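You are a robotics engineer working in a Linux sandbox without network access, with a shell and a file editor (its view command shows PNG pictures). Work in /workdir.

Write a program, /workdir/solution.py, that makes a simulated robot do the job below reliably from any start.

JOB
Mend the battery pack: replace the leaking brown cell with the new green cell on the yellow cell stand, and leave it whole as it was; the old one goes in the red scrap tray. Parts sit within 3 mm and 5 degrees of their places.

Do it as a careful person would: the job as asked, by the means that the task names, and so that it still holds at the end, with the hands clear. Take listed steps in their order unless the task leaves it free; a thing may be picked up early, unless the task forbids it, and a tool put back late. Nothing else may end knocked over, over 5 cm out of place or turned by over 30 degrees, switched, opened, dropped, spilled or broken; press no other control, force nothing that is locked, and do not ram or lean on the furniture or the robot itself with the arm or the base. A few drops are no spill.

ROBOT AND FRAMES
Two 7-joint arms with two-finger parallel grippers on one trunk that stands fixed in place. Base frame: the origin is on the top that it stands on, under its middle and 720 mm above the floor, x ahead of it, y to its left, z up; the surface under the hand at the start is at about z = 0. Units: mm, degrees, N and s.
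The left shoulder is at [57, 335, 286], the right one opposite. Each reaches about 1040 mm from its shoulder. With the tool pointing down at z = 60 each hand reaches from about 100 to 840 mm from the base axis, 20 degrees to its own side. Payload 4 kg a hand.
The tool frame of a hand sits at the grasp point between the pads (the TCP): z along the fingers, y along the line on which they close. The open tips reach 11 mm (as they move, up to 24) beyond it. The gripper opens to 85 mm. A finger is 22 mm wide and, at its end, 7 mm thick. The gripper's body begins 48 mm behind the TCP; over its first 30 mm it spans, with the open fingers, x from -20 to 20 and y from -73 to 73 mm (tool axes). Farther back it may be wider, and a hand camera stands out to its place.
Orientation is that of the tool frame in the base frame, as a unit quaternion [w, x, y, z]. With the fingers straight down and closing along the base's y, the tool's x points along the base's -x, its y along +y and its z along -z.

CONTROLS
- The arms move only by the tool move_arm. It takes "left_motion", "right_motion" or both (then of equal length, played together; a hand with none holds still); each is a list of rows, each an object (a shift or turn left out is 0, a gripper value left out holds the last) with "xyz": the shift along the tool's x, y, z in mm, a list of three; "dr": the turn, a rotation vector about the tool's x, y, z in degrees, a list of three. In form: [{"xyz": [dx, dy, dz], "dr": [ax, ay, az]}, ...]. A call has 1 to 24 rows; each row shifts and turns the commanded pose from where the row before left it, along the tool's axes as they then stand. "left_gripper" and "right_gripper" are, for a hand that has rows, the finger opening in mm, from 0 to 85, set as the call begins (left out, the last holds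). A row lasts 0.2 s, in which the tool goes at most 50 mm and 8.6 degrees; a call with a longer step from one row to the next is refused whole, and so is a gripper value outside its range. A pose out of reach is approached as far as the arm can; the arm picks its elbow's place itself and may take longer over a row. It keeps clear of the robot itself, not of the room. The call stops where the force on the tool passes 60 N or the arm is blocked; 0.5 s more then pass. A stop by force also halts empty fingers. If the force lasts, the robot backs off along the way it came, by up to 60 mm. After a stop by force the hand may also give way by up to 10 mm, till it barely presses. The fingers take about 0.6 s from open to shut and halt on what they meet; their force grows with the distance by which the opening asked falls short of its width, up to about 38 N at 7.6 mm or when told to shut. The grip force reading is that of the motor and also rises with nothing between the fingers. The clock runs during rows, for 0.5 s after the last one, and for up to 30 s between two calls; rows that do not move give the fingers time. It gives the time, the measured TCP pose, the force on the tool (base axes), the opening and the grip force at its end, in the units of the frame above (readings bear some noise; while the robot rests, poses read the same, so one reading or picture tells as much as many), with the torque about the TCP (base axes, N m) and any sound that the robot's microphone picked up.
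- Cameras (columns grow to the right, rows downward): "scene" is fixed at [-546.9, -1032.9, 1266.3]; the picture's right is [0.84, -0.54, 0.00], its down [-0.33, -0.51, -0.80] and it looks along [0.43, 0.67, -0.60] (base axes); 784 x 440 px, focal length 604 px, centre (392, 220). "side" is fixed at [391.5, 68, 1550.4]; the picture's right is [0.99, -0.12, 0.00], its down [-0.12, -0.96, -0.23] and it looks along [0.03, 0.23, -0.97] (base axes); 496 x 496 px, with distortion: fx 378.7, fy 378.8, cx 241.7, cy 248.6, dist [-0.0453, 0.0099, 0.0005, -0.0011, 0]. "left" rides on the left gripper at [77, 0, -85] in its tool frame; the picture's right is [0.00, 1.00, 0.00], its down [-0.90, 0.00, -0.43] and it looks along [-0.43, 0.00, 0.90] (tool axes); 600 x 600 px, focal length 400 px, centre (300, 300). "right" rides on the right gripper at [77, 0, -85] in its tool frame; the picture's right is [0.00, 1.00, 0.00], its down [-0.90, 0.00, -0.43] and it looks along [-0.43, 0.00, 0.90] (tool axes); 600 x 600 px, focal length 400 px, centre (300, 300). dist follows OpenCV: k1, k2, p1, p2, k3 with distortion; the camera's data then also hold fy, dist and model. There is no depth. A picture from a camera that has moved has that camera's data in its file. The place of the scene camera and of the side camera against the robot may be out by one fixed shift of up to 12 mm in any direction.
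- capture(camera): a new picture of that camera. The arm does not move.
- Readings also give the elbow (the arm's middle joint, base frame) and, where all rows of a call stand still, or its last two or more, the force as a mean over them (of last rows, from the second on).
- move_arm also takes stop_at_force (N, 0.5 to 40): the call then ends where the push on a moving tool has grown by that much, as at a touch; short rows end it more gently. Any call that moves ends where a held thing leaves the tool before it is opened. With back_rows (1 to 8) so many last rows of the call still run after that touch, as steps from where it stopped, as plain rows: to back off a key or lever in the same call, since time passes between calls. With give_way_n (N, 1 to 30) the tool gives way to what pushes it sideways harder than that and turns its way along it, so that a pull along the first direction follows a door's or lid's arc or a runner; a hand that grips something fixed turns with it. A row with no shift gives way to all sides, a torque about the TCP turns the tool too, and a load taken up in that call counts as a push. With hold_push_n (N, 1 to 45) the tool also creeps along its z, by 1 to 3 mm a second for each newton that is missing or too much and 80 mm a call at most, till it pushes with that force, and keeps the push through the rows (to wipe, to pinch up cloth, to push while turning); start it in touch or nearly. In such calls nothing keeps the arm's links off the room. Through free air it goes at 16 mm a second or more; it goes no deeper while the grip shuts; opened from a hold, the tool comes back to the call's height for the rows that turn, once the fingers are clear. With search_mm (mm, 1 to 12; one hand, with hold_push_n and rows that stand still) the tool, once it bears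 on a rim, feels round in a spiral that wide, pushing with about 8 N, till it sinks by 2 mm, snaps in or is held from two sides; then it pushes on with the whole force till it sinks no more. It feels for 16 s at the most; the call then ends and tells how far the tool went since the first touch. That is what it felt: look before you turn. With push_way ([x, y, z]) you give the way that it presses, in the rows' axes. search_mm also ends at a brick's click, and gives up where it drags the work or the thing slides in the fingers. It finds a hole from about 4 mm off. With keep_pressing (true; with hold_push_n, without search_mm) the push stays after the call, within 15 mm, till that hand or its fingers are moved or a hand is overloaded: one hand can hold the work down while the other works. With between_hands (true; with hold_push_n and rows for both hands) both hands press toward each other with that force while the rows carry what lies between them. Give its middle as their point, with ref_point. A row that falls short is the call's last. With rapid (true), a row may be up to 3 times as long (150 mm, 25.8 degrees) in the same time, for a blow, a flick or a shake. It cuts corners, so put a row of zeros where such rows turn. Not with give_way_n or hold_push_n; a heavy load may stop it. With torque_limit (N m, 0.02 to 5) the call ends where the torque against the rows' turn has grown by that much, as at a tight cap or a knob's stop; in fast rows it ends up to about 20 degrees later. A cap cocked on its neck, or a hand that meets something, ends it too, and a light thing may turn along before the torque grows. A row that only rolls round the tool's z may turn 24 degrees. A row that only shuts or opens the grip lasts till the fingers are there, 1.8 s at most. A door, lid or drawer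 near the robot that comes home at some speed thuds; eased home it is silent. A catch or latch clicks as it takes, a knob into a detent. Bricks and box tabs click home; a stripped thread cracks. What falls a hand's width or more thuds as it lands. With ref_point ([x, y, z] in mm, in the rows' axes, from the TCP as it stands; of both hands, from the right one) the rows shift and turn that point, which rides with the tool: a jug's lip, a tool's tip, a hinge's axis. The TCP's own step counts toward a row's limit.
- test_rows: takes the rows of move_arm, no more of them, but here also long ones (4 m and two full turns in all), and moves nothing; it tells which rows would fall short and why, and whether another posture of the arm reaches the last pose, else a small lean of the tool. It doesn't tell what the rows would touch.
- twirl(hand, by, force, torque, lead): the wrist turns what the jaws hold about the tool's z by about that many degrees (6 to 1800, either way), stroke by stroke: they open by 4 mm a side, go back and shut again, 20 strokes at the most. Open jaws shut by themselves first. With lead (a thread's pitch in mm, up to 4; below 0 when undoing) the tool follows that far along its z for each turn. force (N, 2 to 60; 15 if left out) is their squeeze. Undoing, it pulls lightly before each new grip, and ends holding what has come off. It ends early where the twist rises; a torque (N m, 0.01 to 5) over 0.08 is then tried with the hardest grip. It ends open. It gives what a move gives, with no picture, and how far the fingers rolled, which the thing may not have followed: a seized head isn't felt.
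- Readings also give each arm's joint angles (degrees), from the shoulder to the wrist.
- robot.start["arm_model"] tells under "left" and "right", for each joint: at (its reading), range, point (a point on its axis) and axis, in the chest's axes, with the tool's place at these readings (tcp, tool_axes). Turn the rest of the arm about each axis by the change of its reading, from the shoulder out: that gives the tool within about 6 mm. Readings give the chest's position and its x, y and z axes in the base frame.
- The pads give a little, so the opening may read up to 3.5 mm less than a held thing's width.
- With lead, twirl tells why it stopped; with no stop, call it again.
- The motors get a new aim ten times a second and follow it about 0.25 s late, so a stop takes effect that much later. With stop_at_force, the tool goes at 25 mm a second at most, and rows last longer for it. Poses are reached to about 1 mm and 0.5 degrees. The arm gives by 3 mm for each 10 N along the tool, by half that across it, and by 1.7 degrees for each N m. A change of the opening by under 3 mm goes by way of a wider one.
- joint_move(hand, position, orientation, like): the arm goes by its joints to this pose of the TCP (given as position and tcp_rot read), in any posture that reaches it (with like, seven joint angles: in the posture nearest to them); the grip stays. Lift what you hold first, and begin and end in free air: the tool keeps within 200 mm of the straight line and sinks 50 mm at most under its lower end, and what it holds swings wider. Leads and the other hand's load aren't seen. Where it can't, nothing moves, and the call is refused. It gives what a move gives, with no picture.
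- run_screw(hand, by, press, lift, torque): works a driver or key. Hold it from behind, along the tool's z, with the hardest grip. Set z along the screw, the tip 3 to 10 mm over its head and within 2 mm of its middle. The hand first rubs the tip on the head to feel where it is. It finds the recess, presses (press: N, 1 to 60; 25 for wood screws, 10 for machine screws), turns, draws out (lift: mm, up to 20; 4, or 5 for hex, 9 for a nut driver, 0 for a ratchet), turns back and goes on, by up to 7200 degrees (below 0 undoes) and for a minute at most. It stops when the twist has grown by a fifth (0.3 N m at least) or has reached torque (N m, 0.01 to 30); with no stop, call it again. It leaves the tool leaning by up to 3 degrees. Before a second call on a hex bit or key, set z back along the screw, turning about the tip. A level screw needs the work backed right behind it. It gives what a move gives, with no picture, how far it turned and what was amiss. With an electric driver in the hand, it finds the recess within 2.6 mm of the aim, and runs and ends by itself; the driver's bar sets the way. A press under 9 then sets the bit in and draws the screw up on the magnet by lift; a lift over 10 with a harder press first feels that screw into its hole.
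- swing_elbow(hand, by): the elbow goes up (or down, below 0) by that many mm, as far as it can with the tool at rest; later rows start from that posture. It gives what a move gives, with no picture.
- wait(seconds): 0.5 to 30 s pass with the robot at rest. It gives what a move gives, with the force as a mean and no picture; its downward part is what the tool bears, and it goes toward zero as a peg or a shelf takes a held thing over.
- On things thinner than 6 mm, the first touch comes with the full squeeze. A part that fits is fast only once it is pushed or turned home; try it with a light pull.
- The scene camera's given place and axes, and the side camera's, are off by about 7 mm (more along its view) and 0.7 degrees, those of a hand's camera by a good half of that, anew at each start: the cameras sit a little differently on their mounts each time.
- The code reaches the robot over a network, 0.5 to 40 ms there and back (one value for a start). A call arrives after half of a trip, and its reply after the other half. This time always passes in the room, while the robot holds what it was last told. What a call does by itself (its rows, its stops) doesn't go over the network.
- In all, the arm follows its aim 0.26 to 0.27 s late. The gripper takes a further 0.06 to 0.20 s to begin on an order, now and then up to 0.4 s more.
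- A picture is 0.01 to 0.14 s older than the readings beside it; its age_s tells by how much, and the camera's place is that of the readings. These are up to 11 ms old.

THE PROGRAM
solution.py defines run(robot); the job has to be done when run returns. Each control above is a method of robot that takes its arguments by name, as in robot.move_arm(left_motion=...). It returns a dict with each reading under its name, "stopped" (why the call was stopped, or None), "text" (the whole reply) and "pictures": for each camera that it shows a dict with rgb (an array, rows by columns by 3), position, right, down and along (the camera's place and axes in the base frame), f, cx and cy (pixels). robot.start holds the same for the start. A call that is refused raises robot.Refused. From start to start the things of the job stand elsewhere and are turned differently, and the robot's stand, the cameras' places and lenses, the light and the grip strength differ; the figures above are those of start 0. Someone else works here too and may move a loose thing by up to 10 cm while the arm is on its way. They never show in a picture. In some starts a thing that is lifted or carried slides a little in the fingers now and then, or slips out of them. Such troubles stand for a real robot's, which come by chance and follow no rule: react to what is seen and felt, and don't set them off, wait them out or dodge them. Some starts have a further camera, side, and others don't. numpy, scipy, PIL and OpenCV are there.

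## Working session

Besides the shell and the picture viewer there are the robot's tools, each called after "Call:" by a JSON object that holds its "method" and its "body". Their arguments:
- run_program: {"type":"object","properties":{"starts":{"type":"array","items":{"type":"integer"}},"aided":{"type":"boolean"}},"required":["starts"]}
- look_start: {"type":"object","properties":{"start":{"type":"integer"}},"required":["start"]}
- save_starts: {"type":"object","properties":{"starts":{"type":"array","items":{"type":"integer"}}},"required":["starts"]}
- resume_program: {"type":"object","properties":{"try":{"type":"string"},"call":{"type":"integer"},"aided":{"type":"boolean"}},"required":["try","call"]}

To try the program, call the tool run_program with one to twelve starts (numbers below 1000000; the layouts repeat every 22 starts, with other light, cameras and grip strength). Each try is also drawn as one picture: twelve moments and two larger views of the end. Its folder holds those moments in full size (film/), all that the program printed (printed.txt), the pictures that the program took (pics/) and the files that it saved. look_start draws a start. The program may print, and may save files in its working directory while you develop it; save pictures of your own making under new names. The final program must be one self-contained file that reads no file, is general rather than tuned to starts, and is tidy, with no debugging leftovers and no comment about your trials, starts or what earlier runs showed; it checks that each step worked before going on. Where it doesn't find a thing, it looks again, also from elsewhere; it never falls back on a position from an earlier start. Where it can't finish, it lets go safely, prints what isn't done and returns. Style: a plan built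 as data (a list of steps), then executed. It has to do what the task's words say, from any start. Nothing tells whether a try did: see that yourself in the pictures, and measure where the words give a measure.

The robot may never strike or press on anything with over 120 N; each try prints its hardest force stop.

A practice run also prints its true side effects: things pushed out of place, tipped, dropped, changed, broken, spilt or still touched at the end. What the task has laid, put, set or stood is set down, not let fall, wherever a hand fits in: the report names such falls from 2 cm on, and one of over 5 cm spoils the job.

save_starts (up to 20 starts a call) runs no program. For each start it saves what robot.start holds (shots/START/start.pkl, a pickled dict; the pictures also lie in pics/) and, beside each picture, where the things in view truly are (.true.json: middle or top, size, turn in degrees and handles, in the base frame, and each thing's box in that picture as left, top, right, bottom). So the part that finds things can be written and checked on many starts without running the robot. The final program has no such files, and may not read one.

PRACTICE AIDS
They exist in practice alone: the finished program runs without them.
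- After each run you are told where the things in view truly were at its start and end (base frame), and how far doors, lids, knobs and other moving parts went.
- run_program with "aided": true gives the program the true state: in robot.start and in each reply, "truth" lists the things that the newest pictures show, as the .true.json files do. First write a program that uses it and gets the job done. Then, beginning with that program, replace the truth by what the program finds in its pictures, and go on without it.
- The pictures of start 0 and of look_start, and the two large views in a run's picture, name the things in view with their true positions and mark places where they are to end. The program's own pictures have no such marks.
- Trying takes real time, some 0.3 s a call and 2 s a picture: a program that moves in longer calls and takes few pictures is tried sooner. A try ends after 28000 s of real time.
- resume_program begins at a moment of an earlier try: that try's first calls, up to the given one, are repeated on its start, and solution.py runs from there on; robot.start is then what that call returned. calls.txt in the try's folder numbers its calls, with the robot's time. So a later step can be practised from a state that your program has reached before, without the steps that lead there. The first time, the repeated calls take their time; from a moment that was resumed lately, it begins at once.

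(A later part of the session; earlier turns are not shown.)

```bash
cd /workdir; cat src/p0*.py src/p1*.py src/p2*.py
```

```text
"""Mend the battery pack: swap the leaking brown cell for the new green one.

One hand holds the pack down by its nose while the other pulls the cover off. The right hand does the
rest, guided by its camera: board off, old cell into the tray, new cell in, board on, cover on.

Lengths are in mm, angles in degrees, forces in N. A pose is a 4 x 4 matrix in the base frame.
"""
import contextlib
import itertools
from dataclasses import dataclass

import cv2
import numpy as np
from scipy.sparse.csgraph import dijkstra
from scipy.spatial.transform import Rotation

inv = np.linalg.inv
norm = np.linalg.norm


class Trouble(Exception):
    """A step did not go as expected."""


class NoWay(Trouble):
    """An arm is hemmed in."""


# ---------------------------------------------------------------- poses

def shift(x=0.0, y=0.0, z=0.0):
    pose = np.eye(4)
    pose[:3, 3] = x, y, z
    return pose


def turn(x=0.0, y=0.0, z=0.0):
    """The pose that turns by this rotation vector."""
    pose = np.eye(4)
    pose[:3, :3] = Rotation.from_rotvec([x, y, z], degrees=True).as_matrix()
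    return pose


def flat(x, y, yaw, z=0.0):
    return shift(x, y, z) @ turn(z=yaw)


def step_of(values):
    return shift(*values[:3]) @ turn(*values[3:])


def turn_of(pose):
    return Rotation.from_matrix(pose[..., :3, :3]).as_rotvec(degrees=True)


def yaw_of(pose):
    return np.degrees(np.arctan2(pose[1, 0], pose[0, 0]))


def place(pose, points):
    """Points of a body (m x 3) at one pose or at many."""
    return np.asarray(points, float) @ np.swapaxes(pose[..., :3, :3], -1, -2) + pose[..., None, :3, 3]


def apart(a, b):
    """Distance and angle between two poses."""
    return norm(a[:3, 3] - b[:3, 3]), norm(turn_of(inv(a) @ b))


def wrap(angle):
    return (angle + 180.0) % 360.0 - 180.0


FINGERS_DOWN = turn(y=180)


# ---------------------------------------------------------------- the arms

def tip_reach(gap):
    """How far the finger tips reach beyond the TCP at this opening."""
    return np.interp(gap, [0, 20, 42, 60, 85], [24.2, 24.0, 22.0, 19.0, 11.0])


def hand_spheres(gap):
    """Spheres (x, y, z, radius) that cover the hand and the wrist, in the tool frame."""
    tip, half = tip_reach(gap), gap / 2
    spheres = []
    for side, edge in itertools.product((-1, 1), (-1, 1)):
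        spheres += [(6 * edge, side * (half + 4), tip - back, 5.5) for back in (5, 16, 27)]
        spheres += [(4 * edge, side * (half + 11), tip - 40, 12), (5 * edge, side * (half + 17), tip - 60, 15)]
    for side in (-1, 1):
        spheres += [(0, side * (half / 2 + 24), -72, 21), (82, side * 9, -96, 20), (58, side * 28, -162, 25)]
    spheres += [(0, 0, -68, 21), (55, 0, -118, 20)] + [(0, 0, -back, 43) for back in range(105, 300, 35)]
    return np.array(spheres, float)


def spin(axis, angles):
    """Rotation matrices about one axis."""
    cross = np.cross(np.eye(3), axis)
    angles = np.radians(angles)[:, None, None]
    return np.eye(3) + np.sin(angles) * cross + (1 - np.cos(angles)) * (cross @ cross)


class Arm:
    """Kinematics of one arm, from the robot's own model. Works on many postures at once."""

    def __init__(self, start, hand):
        model = start['arm_model'][hand]
        chest = shift(*start['chest position'])
        chest[:3, :3] = np.array(start['chest axes']).T
        self.limits = np.array(model['range'])
        self.points = place(chest, model['point'])
        self.axes = np.array(model['axis']) @ chest[:3, :3].T
        self.axes /= norm(self.axes, axis=1, keepdims=True)
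        self.tool = shift(*model['tcp'])
        self.tool[:3, :3] = Rotation.from_matrix(np.array(model['tool_axes']).T).as_matrix()
        self.tool = chest @ self.tool
        tool, points, axes = self.forward(-np.array([model['at']]))
        self.tool, self.points, self.axes = tool[0], points[0], axes[0]
        self.signs = np.sign(self.axes.sum(1))
        self.shoulder = np.r_[self.points[0, :2], self.points[1, 2]]

    def forward(self, q):
        """Tool poses, and a point and the axis of each joint."""
        frame = np.tile(np.eye(4), (len(q), 1, 1))
        joint = frame.copy()
        points, axes = [], []
        for point, axis, angles in zip(self.points, self.axes, np.transpose(q)):
            points.append(frame[:, :3, :3] @ point + frame[:, :3, 3])
            axes.append(frame[:, :3, :3] @ axis)
            joint[:, :3, :3] = spin(axis, angles)
            joint[:, :3, 3] = point - joint[:, :3, :3] @ point
            frame = frame @ joint
        return frame @ self.tool, np.stack(points, 1), np.stack(axes, 1)

    def follow(self, q, poses, rounds=6):
        """The postures nearest to q that reach the poses, and whether they do."""
        q = np.array(q, float)
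        for _ in range(rounds):
            tool, points, axes = self.forward(q)
            miss = np.hstack([(poses - tool)[:, :3, 3] / 300, np.radians(turn_of(poses @ inv(tool)))])
            rates = np.concatenate([np.cross(axes, tool[:, None, :3, 3] - points) / 300, axes], 2)
            square = rates.transpose(0, 2, 1) @ rates + 1e-4 * np.eye(6)
            q += np.degrees(rates @ np.linalg.solve(square, miss[..., None]))[..., 0].clip(-20, 20)
        return q, norm(miss, axis=1) < 0.005

    def postures(self, poses, swing):
        """Elbow-up postures for the poses, the elbow swung aside by so many degrees."""
        upper, fore, hand = np.diff([*self.points[1::2, 2], self.tool[2, 3]])
        reach = poses[:, :3, 3] - hand * poses[:, :3, 2] - self.shoulder
        span = norm(reach, axis=1, keepdims=True).clip(upper - fore + 1, upper + fore - 1)
        line = reach / norm(reach, axis=1, keepdims=True)
        aside = np.cross([0, 0, 1], line)
        aside /= norm(aside, axis=1, keepdims=True) + 1e-9
        swing = np.radians(np.reshape(swing, (-1, 1)))
        out = np.cos(swing) * np.cross(line, aside) + np.sin(swing) * aside
        along = (upper ** 2 - fore ** 2 + span ** 2) / (2 * span)
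        elbow = along * line + np.sqrt(upper ** 2 - along ** 2) * out
        hinge = np.cross(out, line)
        upper_arm = np.stack([np.cross(hinge, elbow / upper), hinge, elbow / upper], 2)
        bend = np.degrees(np.arccos((span[:, 0] ** 2 - upper ** 2 - fore ** 2) / (2 * upper * fore)))
        forearm = upper_arm @ spin(np.array([0, 1, 0]), bend)
        wrist = forearm.transpose(0, 2, 1) @ poses[:, :3, :3] @ self.tool[:3, :3].T
        q = np.c_[self.ball_joint(upper_arm, 2), bend, self.ball_joint(wrist, 0)] * self.signs
        q, reached = self.follow(q, poses, 4)
        return wrap(q), reached

    @staticmethod
    def ball_joint(turns, least):
        """Angles about z, y and z that make these turns, the one numbered least within 90."""
        first = np.arctan2(turns[:, 1, 2], turns[:, 0, 2])
        last = np.arctan2(turns[:, 2, 1], -turns[:, 2, 0])
        angles = np.degrees(np.c_[first, np.arccos(turns[:, 2, 2].clip(-1, 1)), last])
        other = wrap(angles * [1, -1, 1] + [180, 0, 180])
        return np.where(np.abs(angles[:, [least]]) > 90, other, angles)

    def room(self, q):
        """Degrees left to the nearest joint limit; the elbow counts threefold."""
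        left = np.minimum(q - self.limits[:, 0], self.limits[:, 1] - q)
        return (left * [1, 1, 1, 3, 1, 1, 1]).min(-1)

    def spheres(self, q, gap):
        """Centres and radii of spheres over the upper arm (8), the forearm (7) and the hand."""
        tool, points, _ = self.forward(q)
        shoulder, elbow, wrist = points[:, 1:2], points[:, 3:4], points[:, 5:6]
        upper = shoulder + (elbow - shoulder) * np.linspace(0, 1, 8)[:, None]
        fore = elbow + (wrist - elbow) * np.linspace(0, 1, 8)[1:, None]
        hand = hand_spheres(gap)
        radii = np.r_[58, [52] * 6, 58, [48] * 6, 52, hand[:, 3]]
        return np.concatenate([upper, fore, place(tool, hand[:, :3])], 1), radii


# ---------------------------------------------------------------- obstacles

def box(pose, low, high):
    """Distance function of a box."""
    low, high, back = np.array(low, float), np.array(high, float), inv(pose)

    def distance(points):
        over = np.abs(points @ back[:3, :3].T + back[:3, 3] - (low + high) / 2) - (high - low) / 2
        return norm(over.clip(0), axis=-1) + over.max(-1).clip(None, 0)
    return distance


def rod(a, b, radius):
    """Distance function of a rod with round ends."""
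    a, line = np.array(a, float), np.subtract(b, a)

    def distance(points):
        share = ((points - a) @ line / (line @ line)).clip(0, 1)
        return norm(points - a - share[..., None] * line, axis=-1) - radius
    return distance


def balls(centres, radii):
    """Distance function of a set of spheres."""
    def distance(points):
        square = (points ** 2).sum(-1)[..., None] - 2 * points @ centres.T + (centres ** 2).sum(-1)
        return (np.sqrt(square.clip(0)) - radii).min(-1)
    return distance


TRUNK = [rod((0, 0, 0), (0, 0, 55), 54), box(np.eye(4), (-112, -33, 90), (58, 33, 113)),
         rod((-25, 0, 110), (-150, 0, 700), 25), rod((-150, 0, 720), (-130, 0, 800), 65)]


# ---------------------------------------------------------------- the things

def lattice(low, high, spacing=1e3):
    """Points that fill a box; by default just its corners."""
    lines = [np.linspace(a, b, int(np.ceil((b - a) / spacing)) + 1) for a, b in zip(low, high)]
    return np.array(list(itertools.product(*lines)))


def rounded(low, high, radius):
    """Points on the corners of a box with round edges."""
    ways = lattice((-2, -2, -2), (2, 2, 2), 1)
    ways = ways[np.abs(ways).max(1) == 2]
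    middle, half = np.add(low, high) / 2, np.subtract(high, low) / 2
    return middle + np.sign(ways + 1e-6) * (half - radius) + radius * ways / norm(ways, axis=1, keepdims=True)


def drum(radius, *heights, x=0.0):
    """Points on the rims of an upright cylinder."""
    angles = np.radians(np.arange(0, 360, 12))
    return np.array([(x + radius * np.cos(a), radius * np.sin(a), z) for z in heights for a in angles])


def turned(pose, step, span=360):
    return [turn(z=yaw) @ pose for yaw in np.arange(0, span, step)]


@dataclass(eq=False)
class Thing:
    """A thing on the bench. Its frame lies in the middle of its underside, x along it (of a cell, z)."""
    name: str
    colours: tuple              # it is found by the first; the others may be taken for other things
    patches: list               # convex pieces as (colour, points), later ones over earlier ones
    blocks: list                # boxes (low, high) to keep clear of
    rests: list                 # the ways in which it can lie on the table
    width: float = 0.0          # between the fingers
    seat: np.ndarray = None     # its pose in the pack
    fitted: bool = False        # whether it is there
    pose: np.ndarray = None     # None while it is fitted, held or lost
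    last_pose: np.ndarray = None
    view: object = None         # the picture in which it was last found

    @property
    def is_cell(self):
        return 'cell' in self.name

    def points(self, spacing):
        return np.vstack([lattice(low, high, spacing) for low, high in self.blocks])

    def offset(self, pose, other):
        """How far the ends of the thing are apart between the two poses."""
        ends = [(0, 0, 0), (0, 0, CELL_LENGTH)] if self.is_cell else [(-60, 0, 0), (60, 0, 0)]
        return norm(place(pose, ends) - place(other, ends), axis=1).max()

    def keeps_heading(self, pose):
        axis = 2 if self.is_cell else 0
        return self.last_pose is not None and self.last_pose[:3, axis] @ pose[:3, axis] > 0.3


UPRIGHT = np.eye(4)
CELL_LENGTH = 65.0
LYING = shift(z=9) @ turn(y=90) @ shift(z=-CELL_LENGTH / 2)
END_FOR_END = shift(z=CELL_LENGTH) @ turn(y=180)
WELLS = [shift(23.0 * number, 0, 4) for number in range(-2, 3)]
NOSE_TOP = shift(92, 0, 25)
TRAY_FLOOR = 3.0
LEAFLET_LEAN = 28.8

CASE_PATCHES = [('dark', rounded((-73, -29, 0), (73, 29, 6), 2)), ('dark', lattice((-73, -20.7, 0), (73, 20.7, 30))),
                ('dark', rounded((66, -18, 0), (108, 18, 25), 4)),
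                *[('red', lattice((x - 1.15, -13, 25.5), (x + 1.15, 13, 25.5))) for x in (84, 90, 96)],
                (None, lattice((-66, -9, 30), (66, 9, 70)))]
CASE_BLOCKS = [((-73, -29, 0), (73, 29, 6)), ((-73, -21, 0), (73, 21, 36)), ((73, -18, 0), (108, 18, 26)),
               ((-66, -9, 0), (66, 9, 78))]


def make_things():
    cover = [('purple', np.maximum(rounded((-73.1, -20.8, -9), (73.1, 20.8, 60), 1), (-99, -99, 0))),
             *[('not purple', rounded((-45, y - 2.1, 59.5), (45, y + 2.1, 64), 0.5)) for y in (-12, 12)]]
    board = [('blue', lattice((-56.7, -12, 0), (56.7, 12, 1.5))), ('blue', drum(6.3, 0, 1.8, x=-63)),
             ('blue', drum(6.3, 0, 1.8, x=63)), (None, lattice((-13, -8, 2), (13, 8, 14)))]
    tray = np.vstack([drum(5.5, 0, 24) + corner for corner in lattice((-49.5, -34.5, 0), (49.5, 34.5, 0))])
    tray_walls = [((-55, y - 2.5, 0), (55, y + 2.5, 24)) for y in (-37.5, 37.5)]
    tray_walls += [((x - 2.5, -40, 0), (x + 2.5, 40, 24)) for x in (-52.5, 52.5)]
    sheet = lattice((0, -211, 0), (0, 211, 303))
    foot = place(turn(y=-LEAFLET_LEAN), lattice((0, -211, 0), (191, 211, 0)))

    def cell(name, colour, fitted):
        patches = [(colour, np.vstack([drum(9, 0.8, 64.4), drum(8.2, 0, 65)])), ('white', drum(7.5, 65.4))]
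        blocks = [((-9, -9, 0), (9, 9, CELL_LENGTH))]
        return Thing(name, (colour,), patches, blocks, [UPRIGHT] + turned(LYING, 15), 18, fitted=fitted)

    things = [
        Thing('leaflet', ('paper', 'purple', 'green', 'blue', 'red', 'dark'), [('paper', foot), ('paper', sheet)],
              [((-8, -218, 0), (175, 218, 310))], turned(turn(z=-40) @ turn(y=LEAFLET_LEAN), 10, 81)),
        Thing('pack', (), [], [], turned(UPRIGHT, 10)),
        Thing('tray', ('red',), [('red', tray)],
              tray_walls + [((-55, -40, 0), (55, 40, TRAY_FLOOR))], turned(UPRIGHT, 10, 180)),
        Thing('stand', ('yellow',), [('yellow', rounded((-28, -28, 0), (28, 28, 4), 2))],
              [((-28, -28, 0), (28, 28, 5)), ((-13, -13, 0), (13, 13, 20))], turned(UPRIGHT, 10, 90)),
        Thing('cover', ('purple',), cover, [((-73, -21, 0), (73, 21, 64))], turned(UPRIGHT, 10), 42, shift(z=30), True),
        Thing('board', ('blue',), board, [((-69, -12, 0), (69, 12, 2)), ((-13, -8, 0), (13, 8, 14))],
              turned(UPRIGHT, 10), 16, shift(z=69), True),
        cell('old cell', 'brown', True), cell('new cell', 'green', False)]
    return {thing.name: thing for thing in things}


def dress(pack, cover, board):
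    """Gives the pack the look and the bulk that it has with the parts now fitted."""
    pack.colours = ('purple', 'red') if cover.fitted else ('dark', 'green', 'brown', 'red')
    pack.patches, pack.blocks = list(CASE_PATCHES), list(CASE_BLOCKS)
    top = cover if cover.fitted else board
    if top.fitted:
        pack.patches += [(colour, place(top.seat, points)) for colour, points in top.patches]
        pack.blocks += [place(top.seat, block) for block in top.blocks]
```

```bash
cd /workdir; cat src/p3*.py
```

```text
# ---------------------------------------------------------------- seeing

HUES = {  # hue, its spread, least saturation
    'purple': (10, 36, 0.18), 'red': (-35, 13, 0.35), 'brown': (-60, 14, 0.4),
    'yellow': (-86, 12, 0.55), 'green': (-172, 35, 0.35), 'blue': (117, 25, 0.45)}
TABLE_TINT = (0.035, -0.19)


def colour_maps(rgb):
    """For each colour, how surely each pixel has it (0 to 1). The table sets the white balance."""
    red, green, blue = np.log(cv2.GaussianBlur(rgb, (0, 0), 0.8) + 6).transpose(2, 0, 1)
    warm, cold, light = red - green, blue - (red + green) / 2, (red + green + blue) / 3
    pale = (np.abs(warm) < 0.25) & (cold > -0.6) & (light > np.percentile(light, 50))
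    table = pale & (np.abs(cold - np.percentile(cold[pale], 20)) < 0.06)
    warm = warm - np.median(warm[table]) + TABLE_TINT[0]
    cold = cold - np.median(cold[table]) + TABLE_TINT[1]
    light = light - np.median(light[table])
    strength, hue = np.hypot(warm, cold), np.degrees(np.arctan2(cold, warm))
    margins = {name: np.minimum(strength - least, np.radians(spread - np.abs(wrap(hue - middle))) * strength * 2)
               for name, (middle, spread, least) in HUES.items()}
    margins['table'] = np.minimum.reduce([0.12 - np.abs(warm - TABLE_TINT[0]), -0.1 - cold, cold + 0.45, light + 0.9]) * 3
    margins['paper'] = np.minimum((0.1 - strength) * 3, light + 0.8)
    margins['dark'] = np.minimum.reduce([cold - 0.13 * light - 0.02, (-0.3 - light) / 2, 0.35 - strength])
    margins['white'] = np.minimum(0.25 - strength, light + 1.1)
    margins['not purple'] = -margins['purple']
    maps = {name: (0.5 + margin * 5).clip(0, 1).astype(np.float32) for name, margin in margins.items()}
    for change, size in ((cv2.MORPH_OPEN, 3), (cv2.MORPH_CLOSE, 15)):   # fringes of red go, the crust is filled in
        maps['brown'] = cv2.morphologyEx(maps['brown'], change, cv2.getStructuringElement(cv2.MORPH_ELLIPSE, (size, size)))
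    return maps


def mount_of(picture, tool):
    """The pose of a hand camera in the tool frame, as its picture gives it."""
    camera = shift(*picture['position'])
    camera[:3, :3] = Rotation.from_matrix(np.array([picture[axis] for axis in ('right', 'down', 'along')]).T).as_matrix()
    return inv(tool) @ camera


def finger_points(gap):
    """Convex pieces of the gripper as its camera sees it, in the tool frame."""
    tip, half = tip_reach(gap), gap / 2
    pieces = [lattice((-20, -70, -56), (18, 70, -53), 15)]
    for side in (-1, 1):
        pieces.append(lattice((-12, half, tip - 40), (12, half + 9, tip + 1)) * (1, side, 1))
        links = [lattice((-14, half + 1, tip - 55), (14, half + 18, tip - 38)),
                 lattice((-18, half / 2 + 10, -56), (18, half / 2 + 50, -52))]
        pieces.append(np.vstack(links) * (1, side, 1))
    return pieces


class Camera:
    """A hand camera at one pose of the tool."""

    def __init__(self, picture, tool, mount, gap):
        self.tool, self.pose = tool, tool @ mount
        self.size = np.array(picture['rgb'].shape[:2])
        self.focal, self.centre = picture['f'], np.array([picture['cx'], picture['cy']]) - 0.5
        self.free = ~self.paint([place(tool, piece) for piece in finger_points(gap)])

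    def hide(self, thing, pose):
        self.free &= ~self.paint([place(pose, lattice(np.subtract(low, 1), np.add(high, 1))) for low, high in thing.blocks])

    def project(self, points, camera=None):
        seen = place(inv(self.pose if camera is None else camera), points)
        return self.centre + self.focal * seen[..., :2] / seen[..., 2:].clip(5)

    def ground(self, pixel, height):
        """The point at that height which the pixel shows."""
        ray = self.pose[:3, :3] @ np.r_[(pixel - self.centre) / self.focal, 1]
        return self.pose[:3, 3] + ray * (height - self.pose[2, 3]) / min(ray[2], -0.1)

    def paint(self, pieces, shrink=1):
        """The pixels that these convex pieces cover."""
        mask = np.zeros(self.size // shrink, np.uint8)
        for points in pieces:
            points = points[(points - self.pose[:3, 3]) @ self.pose[:3, 2] > 8]
            if len(points) > 2:
                cv2.fillConvexPoly(mask, cv2.convexHull((self.project(points) / shrink).round().astype(np.int32)), 1)
        return mask > 0

    @staticmethod
    def read(image, pixels):
        """Values of an image at rows of pixels; zero outside it."""
        return cv2.remap(image.astype(np.float32, copy=False), pixels.astype(np.float32), None, cv2.INTER_LINEAR)


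class View(Camera):
    """One picture of a hand camera."""

    def __init__(self, picture, tool, mount, gap, calibrated=True):
        super().__init__(picture, tool, mount, gap)
        self.calibrated = calibrated
        self.rgb = picture['rgb'].astype(np.float32)
        self.maps = colour_maps(self.rgb)

    def share_of(self, colour, points):
        """How much of that colour the picture has at these points."""
        return self.read(self.maps[colour], self.project(points)[None]).mean()

    def outline(self, points):
        """Points along the outline of a convex piece, with the outward way at each in the picture."""
        pixels = self.project(points).astype(np.float32)
        order = cv2.convexHull(pixels, returnPoints=False)[:, 0]
        order = np.r_[order, order[0]]
        sides = np.diff(pixels[order], axis=0)
        lengths = norm(sides, axis=1) + 1e-6
        ends = np.r_[0, np.cumsum(lengths)]
        marks = np.arange(1, ends[-1], max(3, ends[-1] / 240))
        side = np.searchsorted(ends, marks) - 1
        share = ((marks - ends[side]) / lengths[side])[:, None]
        outward = (sides[:, ::-1] * (1, -1) / lengths[:, None])[side]
        return points[order[side]] * (1 - share) + points[order[side + 1]] * share, outward

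    def edges(self, patches, pose, reach):
        """Where the picture shows the outlines of the patches, within so many pixels of where they should be.

        Gives rows of: the point on the thing, the outward way, the pixel found and its weight (0 if none).
        """
        found = [np.zeros((0, 8))]
        pieces = [place(pose, points) for _, points in patches]
        steps = np.arange(-reach - 3, reach + 3.1, 0.5)
        camera = (inv(pose) @ self.pose)[:3, 3]
        for number, (colour, points) in enumerate(patches):
            sight = camera - points.mean(0)
            if colour is None or (np.ptp(points[:, 2]) == 0 and sight[2] < 0.3 * norm(sight)):
                continue
            over = [piece for other, piece in enumerate(pieces)
                    if other != number and (other > number or patches[other][0] == colour)]
            points, outward = self.outline(pieces[number])
            if not len(points):
                continue
            pixels = self.project(points)
            beside = pixels[:, None] + outward[:, None] * np.array([-3, 0, 3])[:, None]
            shown = (self.read(self.free, beside).min(1) > 0.9) & (self.read(self.paint(over), beside)[:, 2] < 0.1)
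            lines = pixels[:, None] + outward[:, None] * steps[:, None]
            aside = outward[:, None, ::-1] * (1, -1)
            inside, shades = (np.mean([self.read(image, lines + aside * k) for k in (-1, 0, 1)], 0)
                              for image in (self.maps[colour], self.rgb))
            drop = (inside[:, :-8] - inside[:, 8:])[:, 2:-2] * (self.read(self.free, lines)[:, 8:-4] > 0.9)
            slope = norm(shades[:, 2:] - shades[:, :-2], axis=2)
            best = (drop * slope[:, 5:-5] ** 0.5 / (1 + (steps[6:-6] / reach) ** 2)).argmax(1)
            rows, window = np.arange(len(best))[:, None], best[:, None] + np.arange(-3, 4)
            peak = slope[rows, window + 5]
            peak = (peak - peak.max(1, keepdims=True) / 2).clip(0) + 1e-6
            offset = (peak * steps[window + 6]).sum(1) / peak.sum(1)
            weight = (drop[rows[:, 0], best] > 0.4) * (peak.max(1) / 6).clip(0.2, 1)
            found.append(np.c_[place(inv(pose), points), outward, pixels + outward * offset[:, None], weight][shown])
        return np.vstack(found)

    def guesses(self, thing, usable, count=4):
        """Rough poses at which the thing, lying on the table, covers a blob of its colour."""
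        colour = thing.colours[0]
        pieces = [points for shade, points in thing.patches if shade == colour]
        middle, size = np.vstack(pieces).mean(0, keepdims=True), np.ptp(np.vstack(pieces), axis=0).max()
        shrink = int(np.clip(size * self.focal / self.pose[2, 3] / 30, 1, 4))
        usable = usable[::shrink, ::shrink]
        mask = (cv2.medianBlur(self.maps[colour], 3) > 0.5)[::shrink, ::shrink] & usable
        bridge = int(24 * self.focal / self.pose[2, 3] / shrink)
        labels = cv2.connectedComponents(cv2.dilate(mask.astype(np.uint8), np.ones((bridge, bridge))))[1] * mask
        sizes = np.bincount(labels[mask], minlength=1)
        rated = []

        def cover(pose):
            return self.paint([place(pose, points) for points in pieces], shrink) & usable

        def overlap(pose, blob):
            covered = cover(pose)
            return np.count_nonzero(covered & blob) / np.count_nonzero(covered | blob)

        def spot(pixels, height):
            return self.ground(np.argwhere(pixels).mean(0)[::-1] * shrink, height)

        for label in [label for label in np.argsort(-sizes)[:4] if sizes[label] * shrink ** 2 >= 40]:
            hull = cv2.convexHull(np.argwhere(labels == label)[:, ::-1].astype(np.int32))
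            blob = (cv2.fillConvexPoly(np.zeros(mask.shape, np.uint8), hull, 1) > 0) & usable
            for pose in thing.rests:
                centre = place(pose, middle)[0]
                target = spot(blob, centre[2])
                pose = shift(*(target - centre)) @ pose
                for _ in range(2):
                    if cover(pose).any():
                        pose = shift(*(target - spot(cover(pose), centre[2]))) @ pose
                rated.append((overlap(pose, blob), pose, blob))
        rated.sort(key=lambda item: -item[0])
        poses = []
        for best, pose, blob in rated[:count]:
            for scale in (8, 8, 4, 4, 2, 2, 1):
                for x, y, yaw in np.vstack([np.eye(3), -np.eye(3)]) * scale * (size / 120, size / 120, 1):
                    centre = place(pose, middle)[0]
                    tried = shift(*centre) @ flat(x, y, yaw) @ shift(*-centre) @ pose
                    best, pose = max((best, pose), (overlap(tried, blob), tried), key=lambda item: item[0])
            if best > 0.45:
                poses.append(pose)
        return poses


@dataclass
class Match:
    pose: np.ndarray
    mount: np.ndarray   # what the camera's pose has to be corrected by
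    share: float        # of the outline in view that was found in its place
    count: int          # of the points so found

    @property
    def merit(self):
        return self.share * self.count


def fit(views, patches, pose, frame, slack, mount_slack=0.0, reaches=(16, 8, 4, 3)):
    """Moves the patches till their outlines lie on the edges in the pictures.

    slack tells how far they may shift along and turn about the axes of the frame, mount_slack the same of the camera.
    """
    start, cameras = inv(frame) @ pose, [view.pose for view in views]

    def poses(values):
        return frame @ step_of(values[:6] * slack) @ start, step_of(values[6:] * mount_slack)

    def misses(values):
        pose, mount = poses(values)
        return np.concatenate([
            ((view.project(place(pose, rows[:, :3]), camera @ mount) - rows[:, 5:7]) * rows[:, 3:5]).sum(1)
            for view, camera, rows in zip(views, cameras, edges)])

    values, mount = np.zeros(12), np.eye(4)
    for reach in reaches:
        edges = [view.edges(patches, pose, reach) for view in views]
        weights = np.vstack(edges)[:, 7]
        for _ in range(4):
            miss = misses(values)
            rates = np.transpose([misses(values + 1e-3 * unit) - miss for unit in np.eye(12)]) * 1e3
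            trust = weights / (1 + (miss * 5 / reach) ** 2)
            values -= np.linalg.solve(rates.T * trust @ rates + np.eye(12), rates.T * trust @ miss + values)
        pose, mount = poses(values)
        for view, camera in zip(views, cameras):
            view.pose = camera @ mount
    good = (weights > 0) & (np.abs(misses(values)) < 1.5)
    return Match(pose, mount, good.sum() / max(len(good), 1), good.sum())
```

```bash
cd /workdir; cat src/p4*.py
```

```text
# ---------------------------------------------------------------- moving

SWINGS = np.array([-50, -30, -15, 0, 15, 30, 50])
TOUCH = 3.5
BLOCKED = 1e4
BENCH = np.array([(-85, -500), (750, 440)])
SCATTERS = [(50, 30), (60, 90), (120, 50), (100, 150), (220, 80), (350, 100), (150, 120), (300, 200), (80, 40), (400, 150)]
IN_FINGERS = np.array([5, 0.3, 5, 0.3, 6, 0.3])
SLIDES = [(0, 0, 0), (0, 7, 0), (0, 14, 0), (-7, 3, 0), (7, 3, 0), (0, 3, -9), (0, 3, 9)]    # x, z, tilt


def nearest(solids, points):
    return np.min([solid(points) for solid in solids], 0)


def above(pose, height):
    return shift(z=height) @ pose


def descents(poses, height):
    """Paths that come straight down to the poses."""
    return np.stack([above(poses, height), poses], 1)


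def opening(thing):
    return thing.width + 24


def held_as(thing, hold):
    """A cell is round, so its frame is spun till its y lies along the line on which the fingers close."""
    return hold @ turn(z=np.degrees(np.arctan2(-hold[1, 0], hold[1, 1]))) if thing.is_cell else hold


def exposure(points):
    """How bad a fall from these points would be: from high up, or near the edges of the bench."""
    inside = np.minimum(points[..., :2] - BENCH[0], BENCH[1] - points[..., :2]).min(-1)
    return (points[..., 2] - 90).clip(0) / 25 + (170 - inside).clip(0) / 50


class Roadmap:
    """Postures between a hand's present one and its goal. The legs between them are checked as they are needed."""

    def __init__(self, hand, goal):
        self.hand, self.nodes, self.prices = hand, np.array([hand.q, goal]), np.full((2, 2), np.nan)
        self.ends, self.end_room = self.places(self.nodes), hand.room(self.nodes)

    def places(self, q):
        return self.hand.arm.forward(q)[0][:, :3, 3]

    def tolls(self, q):
        """What a unit of way costs at these postures."""
        if not self.hand.load:
            return np.ones(len(q))
        return 1 + exposure(place(self.hand.arm.forward(q)[0] @ self.hand.hold, self.hand.load.points(1e3)).mean(1))

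    def grow(self, height, spread, count=40):
        """Adds clear postures that are scattered over the direct way, up to that high above it."""
        hand, chance = self.hand, self.hand.chance
        shares = np.linspace(-0.3, 1.3, count)[:, None].clip(0, 1)
        q = self.nodes[0] + (self.nodes[1] - self.nodes[0]) * shares
        poses = hand.arm.forward(q)[0]
        poses[::2, :3, 3] = self.ends[0] + (self.ends[1] - self.ends[0]) * shares[::2]
        poses[:, :3, 3] += chance.uniform((-spread, -spread, 0), (spread, spread, height), (count, 3))
        poses[:, :3, :3] = Rotation.from_rotvec(chance.normal(0, spread / 600, (count, 3))).as_matrix() @ poses[:, :3, :3]
        q, reached = hand.arm.follow(q + chance.normal(0, spread / 8, q.shape), poses, 8)
        self.nodes = np.vstack([self.nodes, q[reached & (hand.arm.room(q) > 3) & (hand.room(q) > 8)]])
        self.prices = np.pad(self.prices, (0, len(self.nodes) - len(self.prices)), constant_values=np.nan)

    def price(self, a, b, length):
        """The price of a leg. 20 mm of room are wanted all along; near the ends, what the ends have will do."""
        if self.hand.was_refused(a, b):
            return BLOCKED
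        q = np.linspace(a, b, int(norm(a - b) / 2.5) + 3)
        away = norm(self.places(q)[:, None] - self.ends, axis=2)
        wanted = np.minimum(20, (self.end_room - 1 + away / 5).min(1))
        lack = (wanted - self.hand.room(q)).clip(0)
        return BLOCKED if (lack > wanted.clip(0) * 0.7 + 1).any() else 1 + length * self.tolls(q).mean() + lack.max()

    def lengths(self, nodes):
        places = self.places(nodes)
        return np.abs(nodes[:, None] - nodes).max(2) / 20 + norm(places[:, None] - places, axis=2) / 100

    def cheapest(self, among, neighbours=8):
        """The price and the stops of the best way over these nodes, each leg leading to one of the nearest."""
        nodes, pairs = self.nodes[among], np.ix_(among, among)
        lengths, tolls, prices = self.lengths(nodes), self.tolls(nodes), self.prices[pairs]
        near = lengths.argsort(1).argsort(1) <= neighbours
        hopes = np.where(near | near.T, 1 + lengths * (tolls[:, None] + tolls) / 2, BLOCKED)
        while True:
            totals, before = dijkstra(np.where(np.isnan(prices), hopes, prices), indices=0, return_predecessors=True)
            path = [1]
            while path[0] != 0:
                path.insert(0, before[path[0]])
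            unchecked = [(a, b) for a, b in zip(path, path[1:]) if np.isnan(prices[a, b])]
            if not unchecked or totals[1] >= BLOCKED:
                self.prices[pairs] = prices
                return totals[1], among[path]
            for a, b in unchecked:
                prices[a, b] = prices[b, a] = self.price(nodes[a], nodes[b], lengths[a, b])

    def route(self):
        """Postures by way of which the arm gets to the goal, or None. The longer it seeks, the less choosy it gets."""
        least = 3 + self.lengths(self.nodes)[0, 1] * self.tolls(self.nodes).mean()
        best = self.cheapest(np.arange(2))
        for count, (height, spread) in enumerate(SCATTERS):
            if best[0] < least * (1.1 + 0.15 * count):
                break
            self.grow(height, spread)
            stops = self.cheapest(np.arange(len(self.nodes)))[1]
            best = min(best, self.cheapest(np.r_[0, 1, stops[1:-1]], len(stops)), key=lambda way: way[0])
        return self.nodes[best[1][1:]] if best[0] < BLOCKED else None


class Hand:
    """One arm with its gripper and its camera."""

    def __init__(self, robot, side, obstacles):
        self.robot, self.side, self.obstacles = robot, side, obstacles
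        self.arm = Arm(robot.start, side)
        self.other = None
        self.load, self.hold = None, None       # the thing in the fingers, and its pose in the tool frame
        self.goal, self.shunned = None, []      # the posture last made for, and those that led to trouble
        self.refused = []
        self.chance = np.random.default_rng(0)
        self.read(robot.start)
        self.aim = self.pose
        self.picture = robot.start['pictures'][side]
        self.mount, self.calibrated = mount_of(self.picture, self.pose), False

    def read(self, reply):
        w, x, y, z = reply[self.side + '_tcp_rot']
        self.pose = shift(*reply[self.side + '_position'])
        self.pose[:3, :3] = Rotation.from_quat([x, y, z, w]).as_matrix()
        self.q = np.array(reply[self.side + '_joint angles'])
        self.gap = reply[self.side + '_finger_gap']
        self.force = np.array(reply.get(self.side + '_mean force', reply[self.side + '_ft_force']))
        self.reply = reply

    def look(self):
        """Takes a picture. A load is measured in it, as it may have slid in the fingers, and then masked."""
        picture = self.robot.capture(camera=self.side)['pictures'][self.side]
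        view = View(picture, self.pose, self.mount, self.gap, self.calibrated)
        if self.load:
            poses = [self.pose @ shift(x, 0, z) @ turn(y=tilt) @ self.hold for x, z, tilt in SLIDES]
            match = max((fit([view], self.load.patches, pose, self.pose, IN_FINGERS) for pose in poses),
                        key=lambda match: match.merit)
            if match.share > 0.45:
                self.hold = held_as(self.load, inv(self.pose) @ match.pose)
            view.hide(self.load, self.pose @ self.hold)
        return view

    # ---- planning

    def body(self):
        """The arm as an obstacle to the other one."""
        points = self.arm.forward(self.q[None])[1][0]
        centres, radii = self.arm.spheres(self.q[None], self.gap)
        solids = [rod(points[1], points[3], 56), rod(points[3], points[5], 50), balls(centres[0, 14:], radii[14:])]
        return solids + ([box(self.pose @ self.hold, *block) for block in self.load.blocks] if self.load else [])

    def clearance(self, q, gap, loaded, alone=False):
        """For each posture, the room left to the table, to the things on it and to the robot itself."""
        centres, radii = self.arm.spheres(q, gap)
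        if loaded and self.load:
            points = place(self.arm.forward(q)[0] @ self.hold, self.load.points(25))
            centres, radii = np.hstack([centres, points]), np.r_[radii, np.ones(points.shape[1])]
        columns = [rod(hand.arm.shoulder * (1, 1, 0), hand.arm.shoulder, 55) for hand in (self, self.other)]
        things = np.minimum(nearest(self.obstacles(), centres), centres[..., 2] + 1e3 * (radii < 13)) - radii
        body = nearest(TRUNK + columns[1:] + ([] if alone else self.other.body()), centres) - radii
        body[:, 8:] = np.minimum(body[:, 8:], columns[0](centres[:, 8:]) - radii[8:])
        return (centres[..., 2] - radii).min(1), things.min(1), (body - radii.clip(0, 30) / 2).min(1)

    def options(self, paths, costs, gap, alone=False):
        """Rates the tool paths (n x k poses) with each swing of the elbow.

        Gives the score, the number of the path and the first posture of those that work, the best first.
        """
        paths = np.asarray(paths)
        spheres = hand_spheres(gap)
        centres = place(paths, spheres[:, :3])
        clear = np.minimum(nearest(self.obstacles(), centres), centres[..., 2] + 1) > spheres[:, 3]
        leans = np.degrees(np.arccos((-paths[:, 0, 2, 2]).clip(-1, 1)))
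        number = np.repeat(np.flatnonzero(clear.all((1, 2)) & (leans < 66)), len(SWINGS))
        swing = np.resize(SWINGS, len(number))
        scores = -(costs + leans ** 2 / 300)[number] - np.abs(swing) / 12
        if not len(number):
            return scores, number, np.zeros((0, 7))
        first = q = self.arm.postures(paths[number, 0], swing)[0]
        worst = np.full((3, len(q)), np.inf)
        for stage in range(paths.shape[1]):
            q, reached = self.arm.follow(q, paths[number, stage], 4)
            room = self.arm.room(q)
            able = reached & (room > 3)
            if able.any():
                _, things, body = self.clearance(q[able], gap, stage == 0, alone)
                worst[:, able] = np.minimum(worst[:, able], [things, body, room[able]])
            able &= (worst > 0).all(0)
            q, first, number, scores, worst = q[able], first[able], number[able], scores[able], worst[:, able]
            if not len(q):
                break
        scores = scores + worst[0].clip(0, 15) + worst[1].clip(0, 25) + worst[2].clip(0, 20)
        for posture in self.shunned:
            scores -= (25 - norm(first - posture, axis=1) / 2).clip(0)
        order = np.argsort(-scores)
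        return scores[order], number[order], first[order]

    def best(self, paths, costs, gap):
        """The score, the number and the first posture of the best path; near ones are preferred."""
        scores, numbers, postures = self.options(paths, costs, gap)
        if not len(scores):
            return -np.inf, None, None
        scores = scores - norm(postures - self.q, axis=1) / 25
        return scores.max(), numbers[scores.argmax()], postures[scores.argmax()]

    def room(self, q):
        return np.min(self.clearance(q, self.gap, True), 0)

    # ---- doing

    def balk(self, why):
        self.aim = self.pose
        return Trouble(f'the {self.side} arm {why}')

    def note(self, reply):
        """Takes in the reply to a move, and sees that the load is still there."""
        self.read(reply)
        if self.reply['stopped']:
            self.aim = self.pose
        if self.load and self.gap < self.load.width - 5:
            thing, self.load = self.load, None
            thing.last_pose = self.pose @ self.hold
            raise self.balk(f'has lost the {thing.name}')

    def arrived(self, goal):
        distance, angle = apart(self.pose, goal)
        if self.reply['stopped'] or distance > 5 or angle > 3:
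            raise self.balk(f'stopped {distance:.0f} mm short')

    def was_refused(self, a, b):
        """Whether the way from one posture to another leads by a posture to which the arm would not go."""
        q = np.linspace(a, b, 30)[3:]
        return any(norm(q - posture, axis=1).min() < 10 for posture in self.refused)

    def hop(self, q):
        """Goes by the joints to a posture nearby. Tells whether the arm would."""
        pose = self.arm.forward(q[None])[0][0]
        x, y, z, w = Rotation.from_matrix(pose[:3, :3]).as_quat().tolist()
        try:
            self.note(self.robot.joint_move(hand=self.side, position=pose[:3, 3].tolist(), orientation=[w, x, y, z],
                                            like=q.tolist()))
        except self.robot.Refused:
            self.refused.append(q)
            return False
        self.arrived(pose)
        self.aim = shift(*(pose - self.pose)[:3, 3]) @ self.pose
        return True

    def travel(self, goal):
        """Goes through free air to the posture, in hops short enough to stay on the planned route."""
        self.goal, self.refused = goal, []
        while len(self.refused) < 4:
            stops = Roadmap(self, goal).route()
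            if stops is None:
                break
            hops = [np.linspace(a, b, int(np.max(np.abs(b - a) / ([40] * 6 + [120]))) + 2)[1:]
                    for a, b in zip([self.q, *stops], stops)]
            if all(self.hop(q) for q in np.vstack(hops)):
                return
        raise NoWay(f'the {self.side} arm finds no clear way')

    def approach(self, paths, costs, gap, what):
        """Travels to the beginning of the best of these paths, and tells which it is."""
        _, number, posture = self.best(paths, costs, gap)
        if number is None:
            raise Trouble(f'the {self.side} hand cannot reach {what}')
        self.travel(posture)
        return number

    def look_at(self, points, poses, costs):
        """Takes a picture from that one of the poses which shows the points best."""
        camera = Camera(self.picture, np.eye(4), self.mount, self.gap)
        if self.load:
            camera.hide(self.load, self.hold)
        shown = camera.read(camera.free, camera.project(place(inv(poses), points))).mean(1)
        self.approach(poses[:, None], costs + 100 * (1 - shown), self.gap, 'a place to look from')
        return self.look()

    def rows(self, rows, **options):
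        try:
            self.note(self.robot.move_arm(**{self.side + '_motion': rows}, **options))
        except self.robot.Refused as refusal:
            raise self.balk(f'refuses: {refusal}') from refusal

    def straight(self, goal, step, **options):
        """Moves the tool along a straight line, so many mm a row. Tells whether it was stopped."""
        distance, angle = apart(self.aim, goal)
        count = int(max(distance / step, angle / 3)) + 1
        way, twist = (inv(self.aim) @ goal)[:3, 3] / count, turn_of(inv(self.aim) @ goal) / count
        rows = [{'xyz': (way @ turn(*twist * row)[:3, :3]).tolist(), 'dr': twist.tolist()} for row in range(count)]
        for first in range(0, count, 24):
            self.rows(rows[first:first + 24], **options)
            if self.reply['stopped']:
                return True
        self.aim = goal
        return False

    def line(self, goal, step=10):
        self.straight(goal, step)
        self.arrived(goal)

    def feel(self, goal, step=2, force=TOUCH):
        """Moves towards the goal till the tool touches something. Tells whether it did."""
        touched = self.straight(goal, step, stop_at_force=force)
        if not touched:
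            self.arrived(goal)
        return touched

    def back_off(self, height):
        """Goes straight up towards that height, as far as the rest of the robot leaves room."""
        poses = np.array([above(self.pose, lift) for lift in np.arange(0, max(height - self.pose[2, 3], 1), 10)])
        q, reached = self.arm.follow([self.q] * len(poses), poses)
        room = self.clearance(q, self.gap, True)[2]
        steps = np.cumprod(reached & (room > min(room[0], 10) - 3)).sum()
        if steps > 1:
            self.aim = self.pose
            self.straight(poses[steps - 1], 4, stop_at_force=15)
            self.aim = self.pose

    def weight(self):
        """What the tool bears, as a mean."""
        self.rows([{'xyz': [0, 0, 0]}] * 5)
        return -self.force[2]

    def fingers(self, gap):
        self.rows([{'xyz': [0, 0, 0]}], **{self.side + '_gripper': gap})

    def grasp(self, thing, pose, tool):
        """Comes down to the tool pose and shuts the fingers on the thing, which is at that pose."""
        self.line(above(tool, self.pose[2, 3] - tool[2, 3]))
        if self.feel(tool, 4, 5):
            raise Trouble(f'the fingers met something on their way to the {thing.name}')
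        self.fingers(0)
        gap = self.gap
        if abs(gap - thing.width) > 3.5:
            self.fingers(opening(thing))
            raise Trouble(f'the fingers shut to {gap:.0f} mm instead of on the {thing.name}')
        self.load, self.hold, thing.pose = thing, held_as(thing, inv(self.pose) @ pose), None

    def release(self):
        thing, self.load = self.load, None
        thing.last_pose = self.pose @ self.hold
        self.fingers(opening(thing))
```

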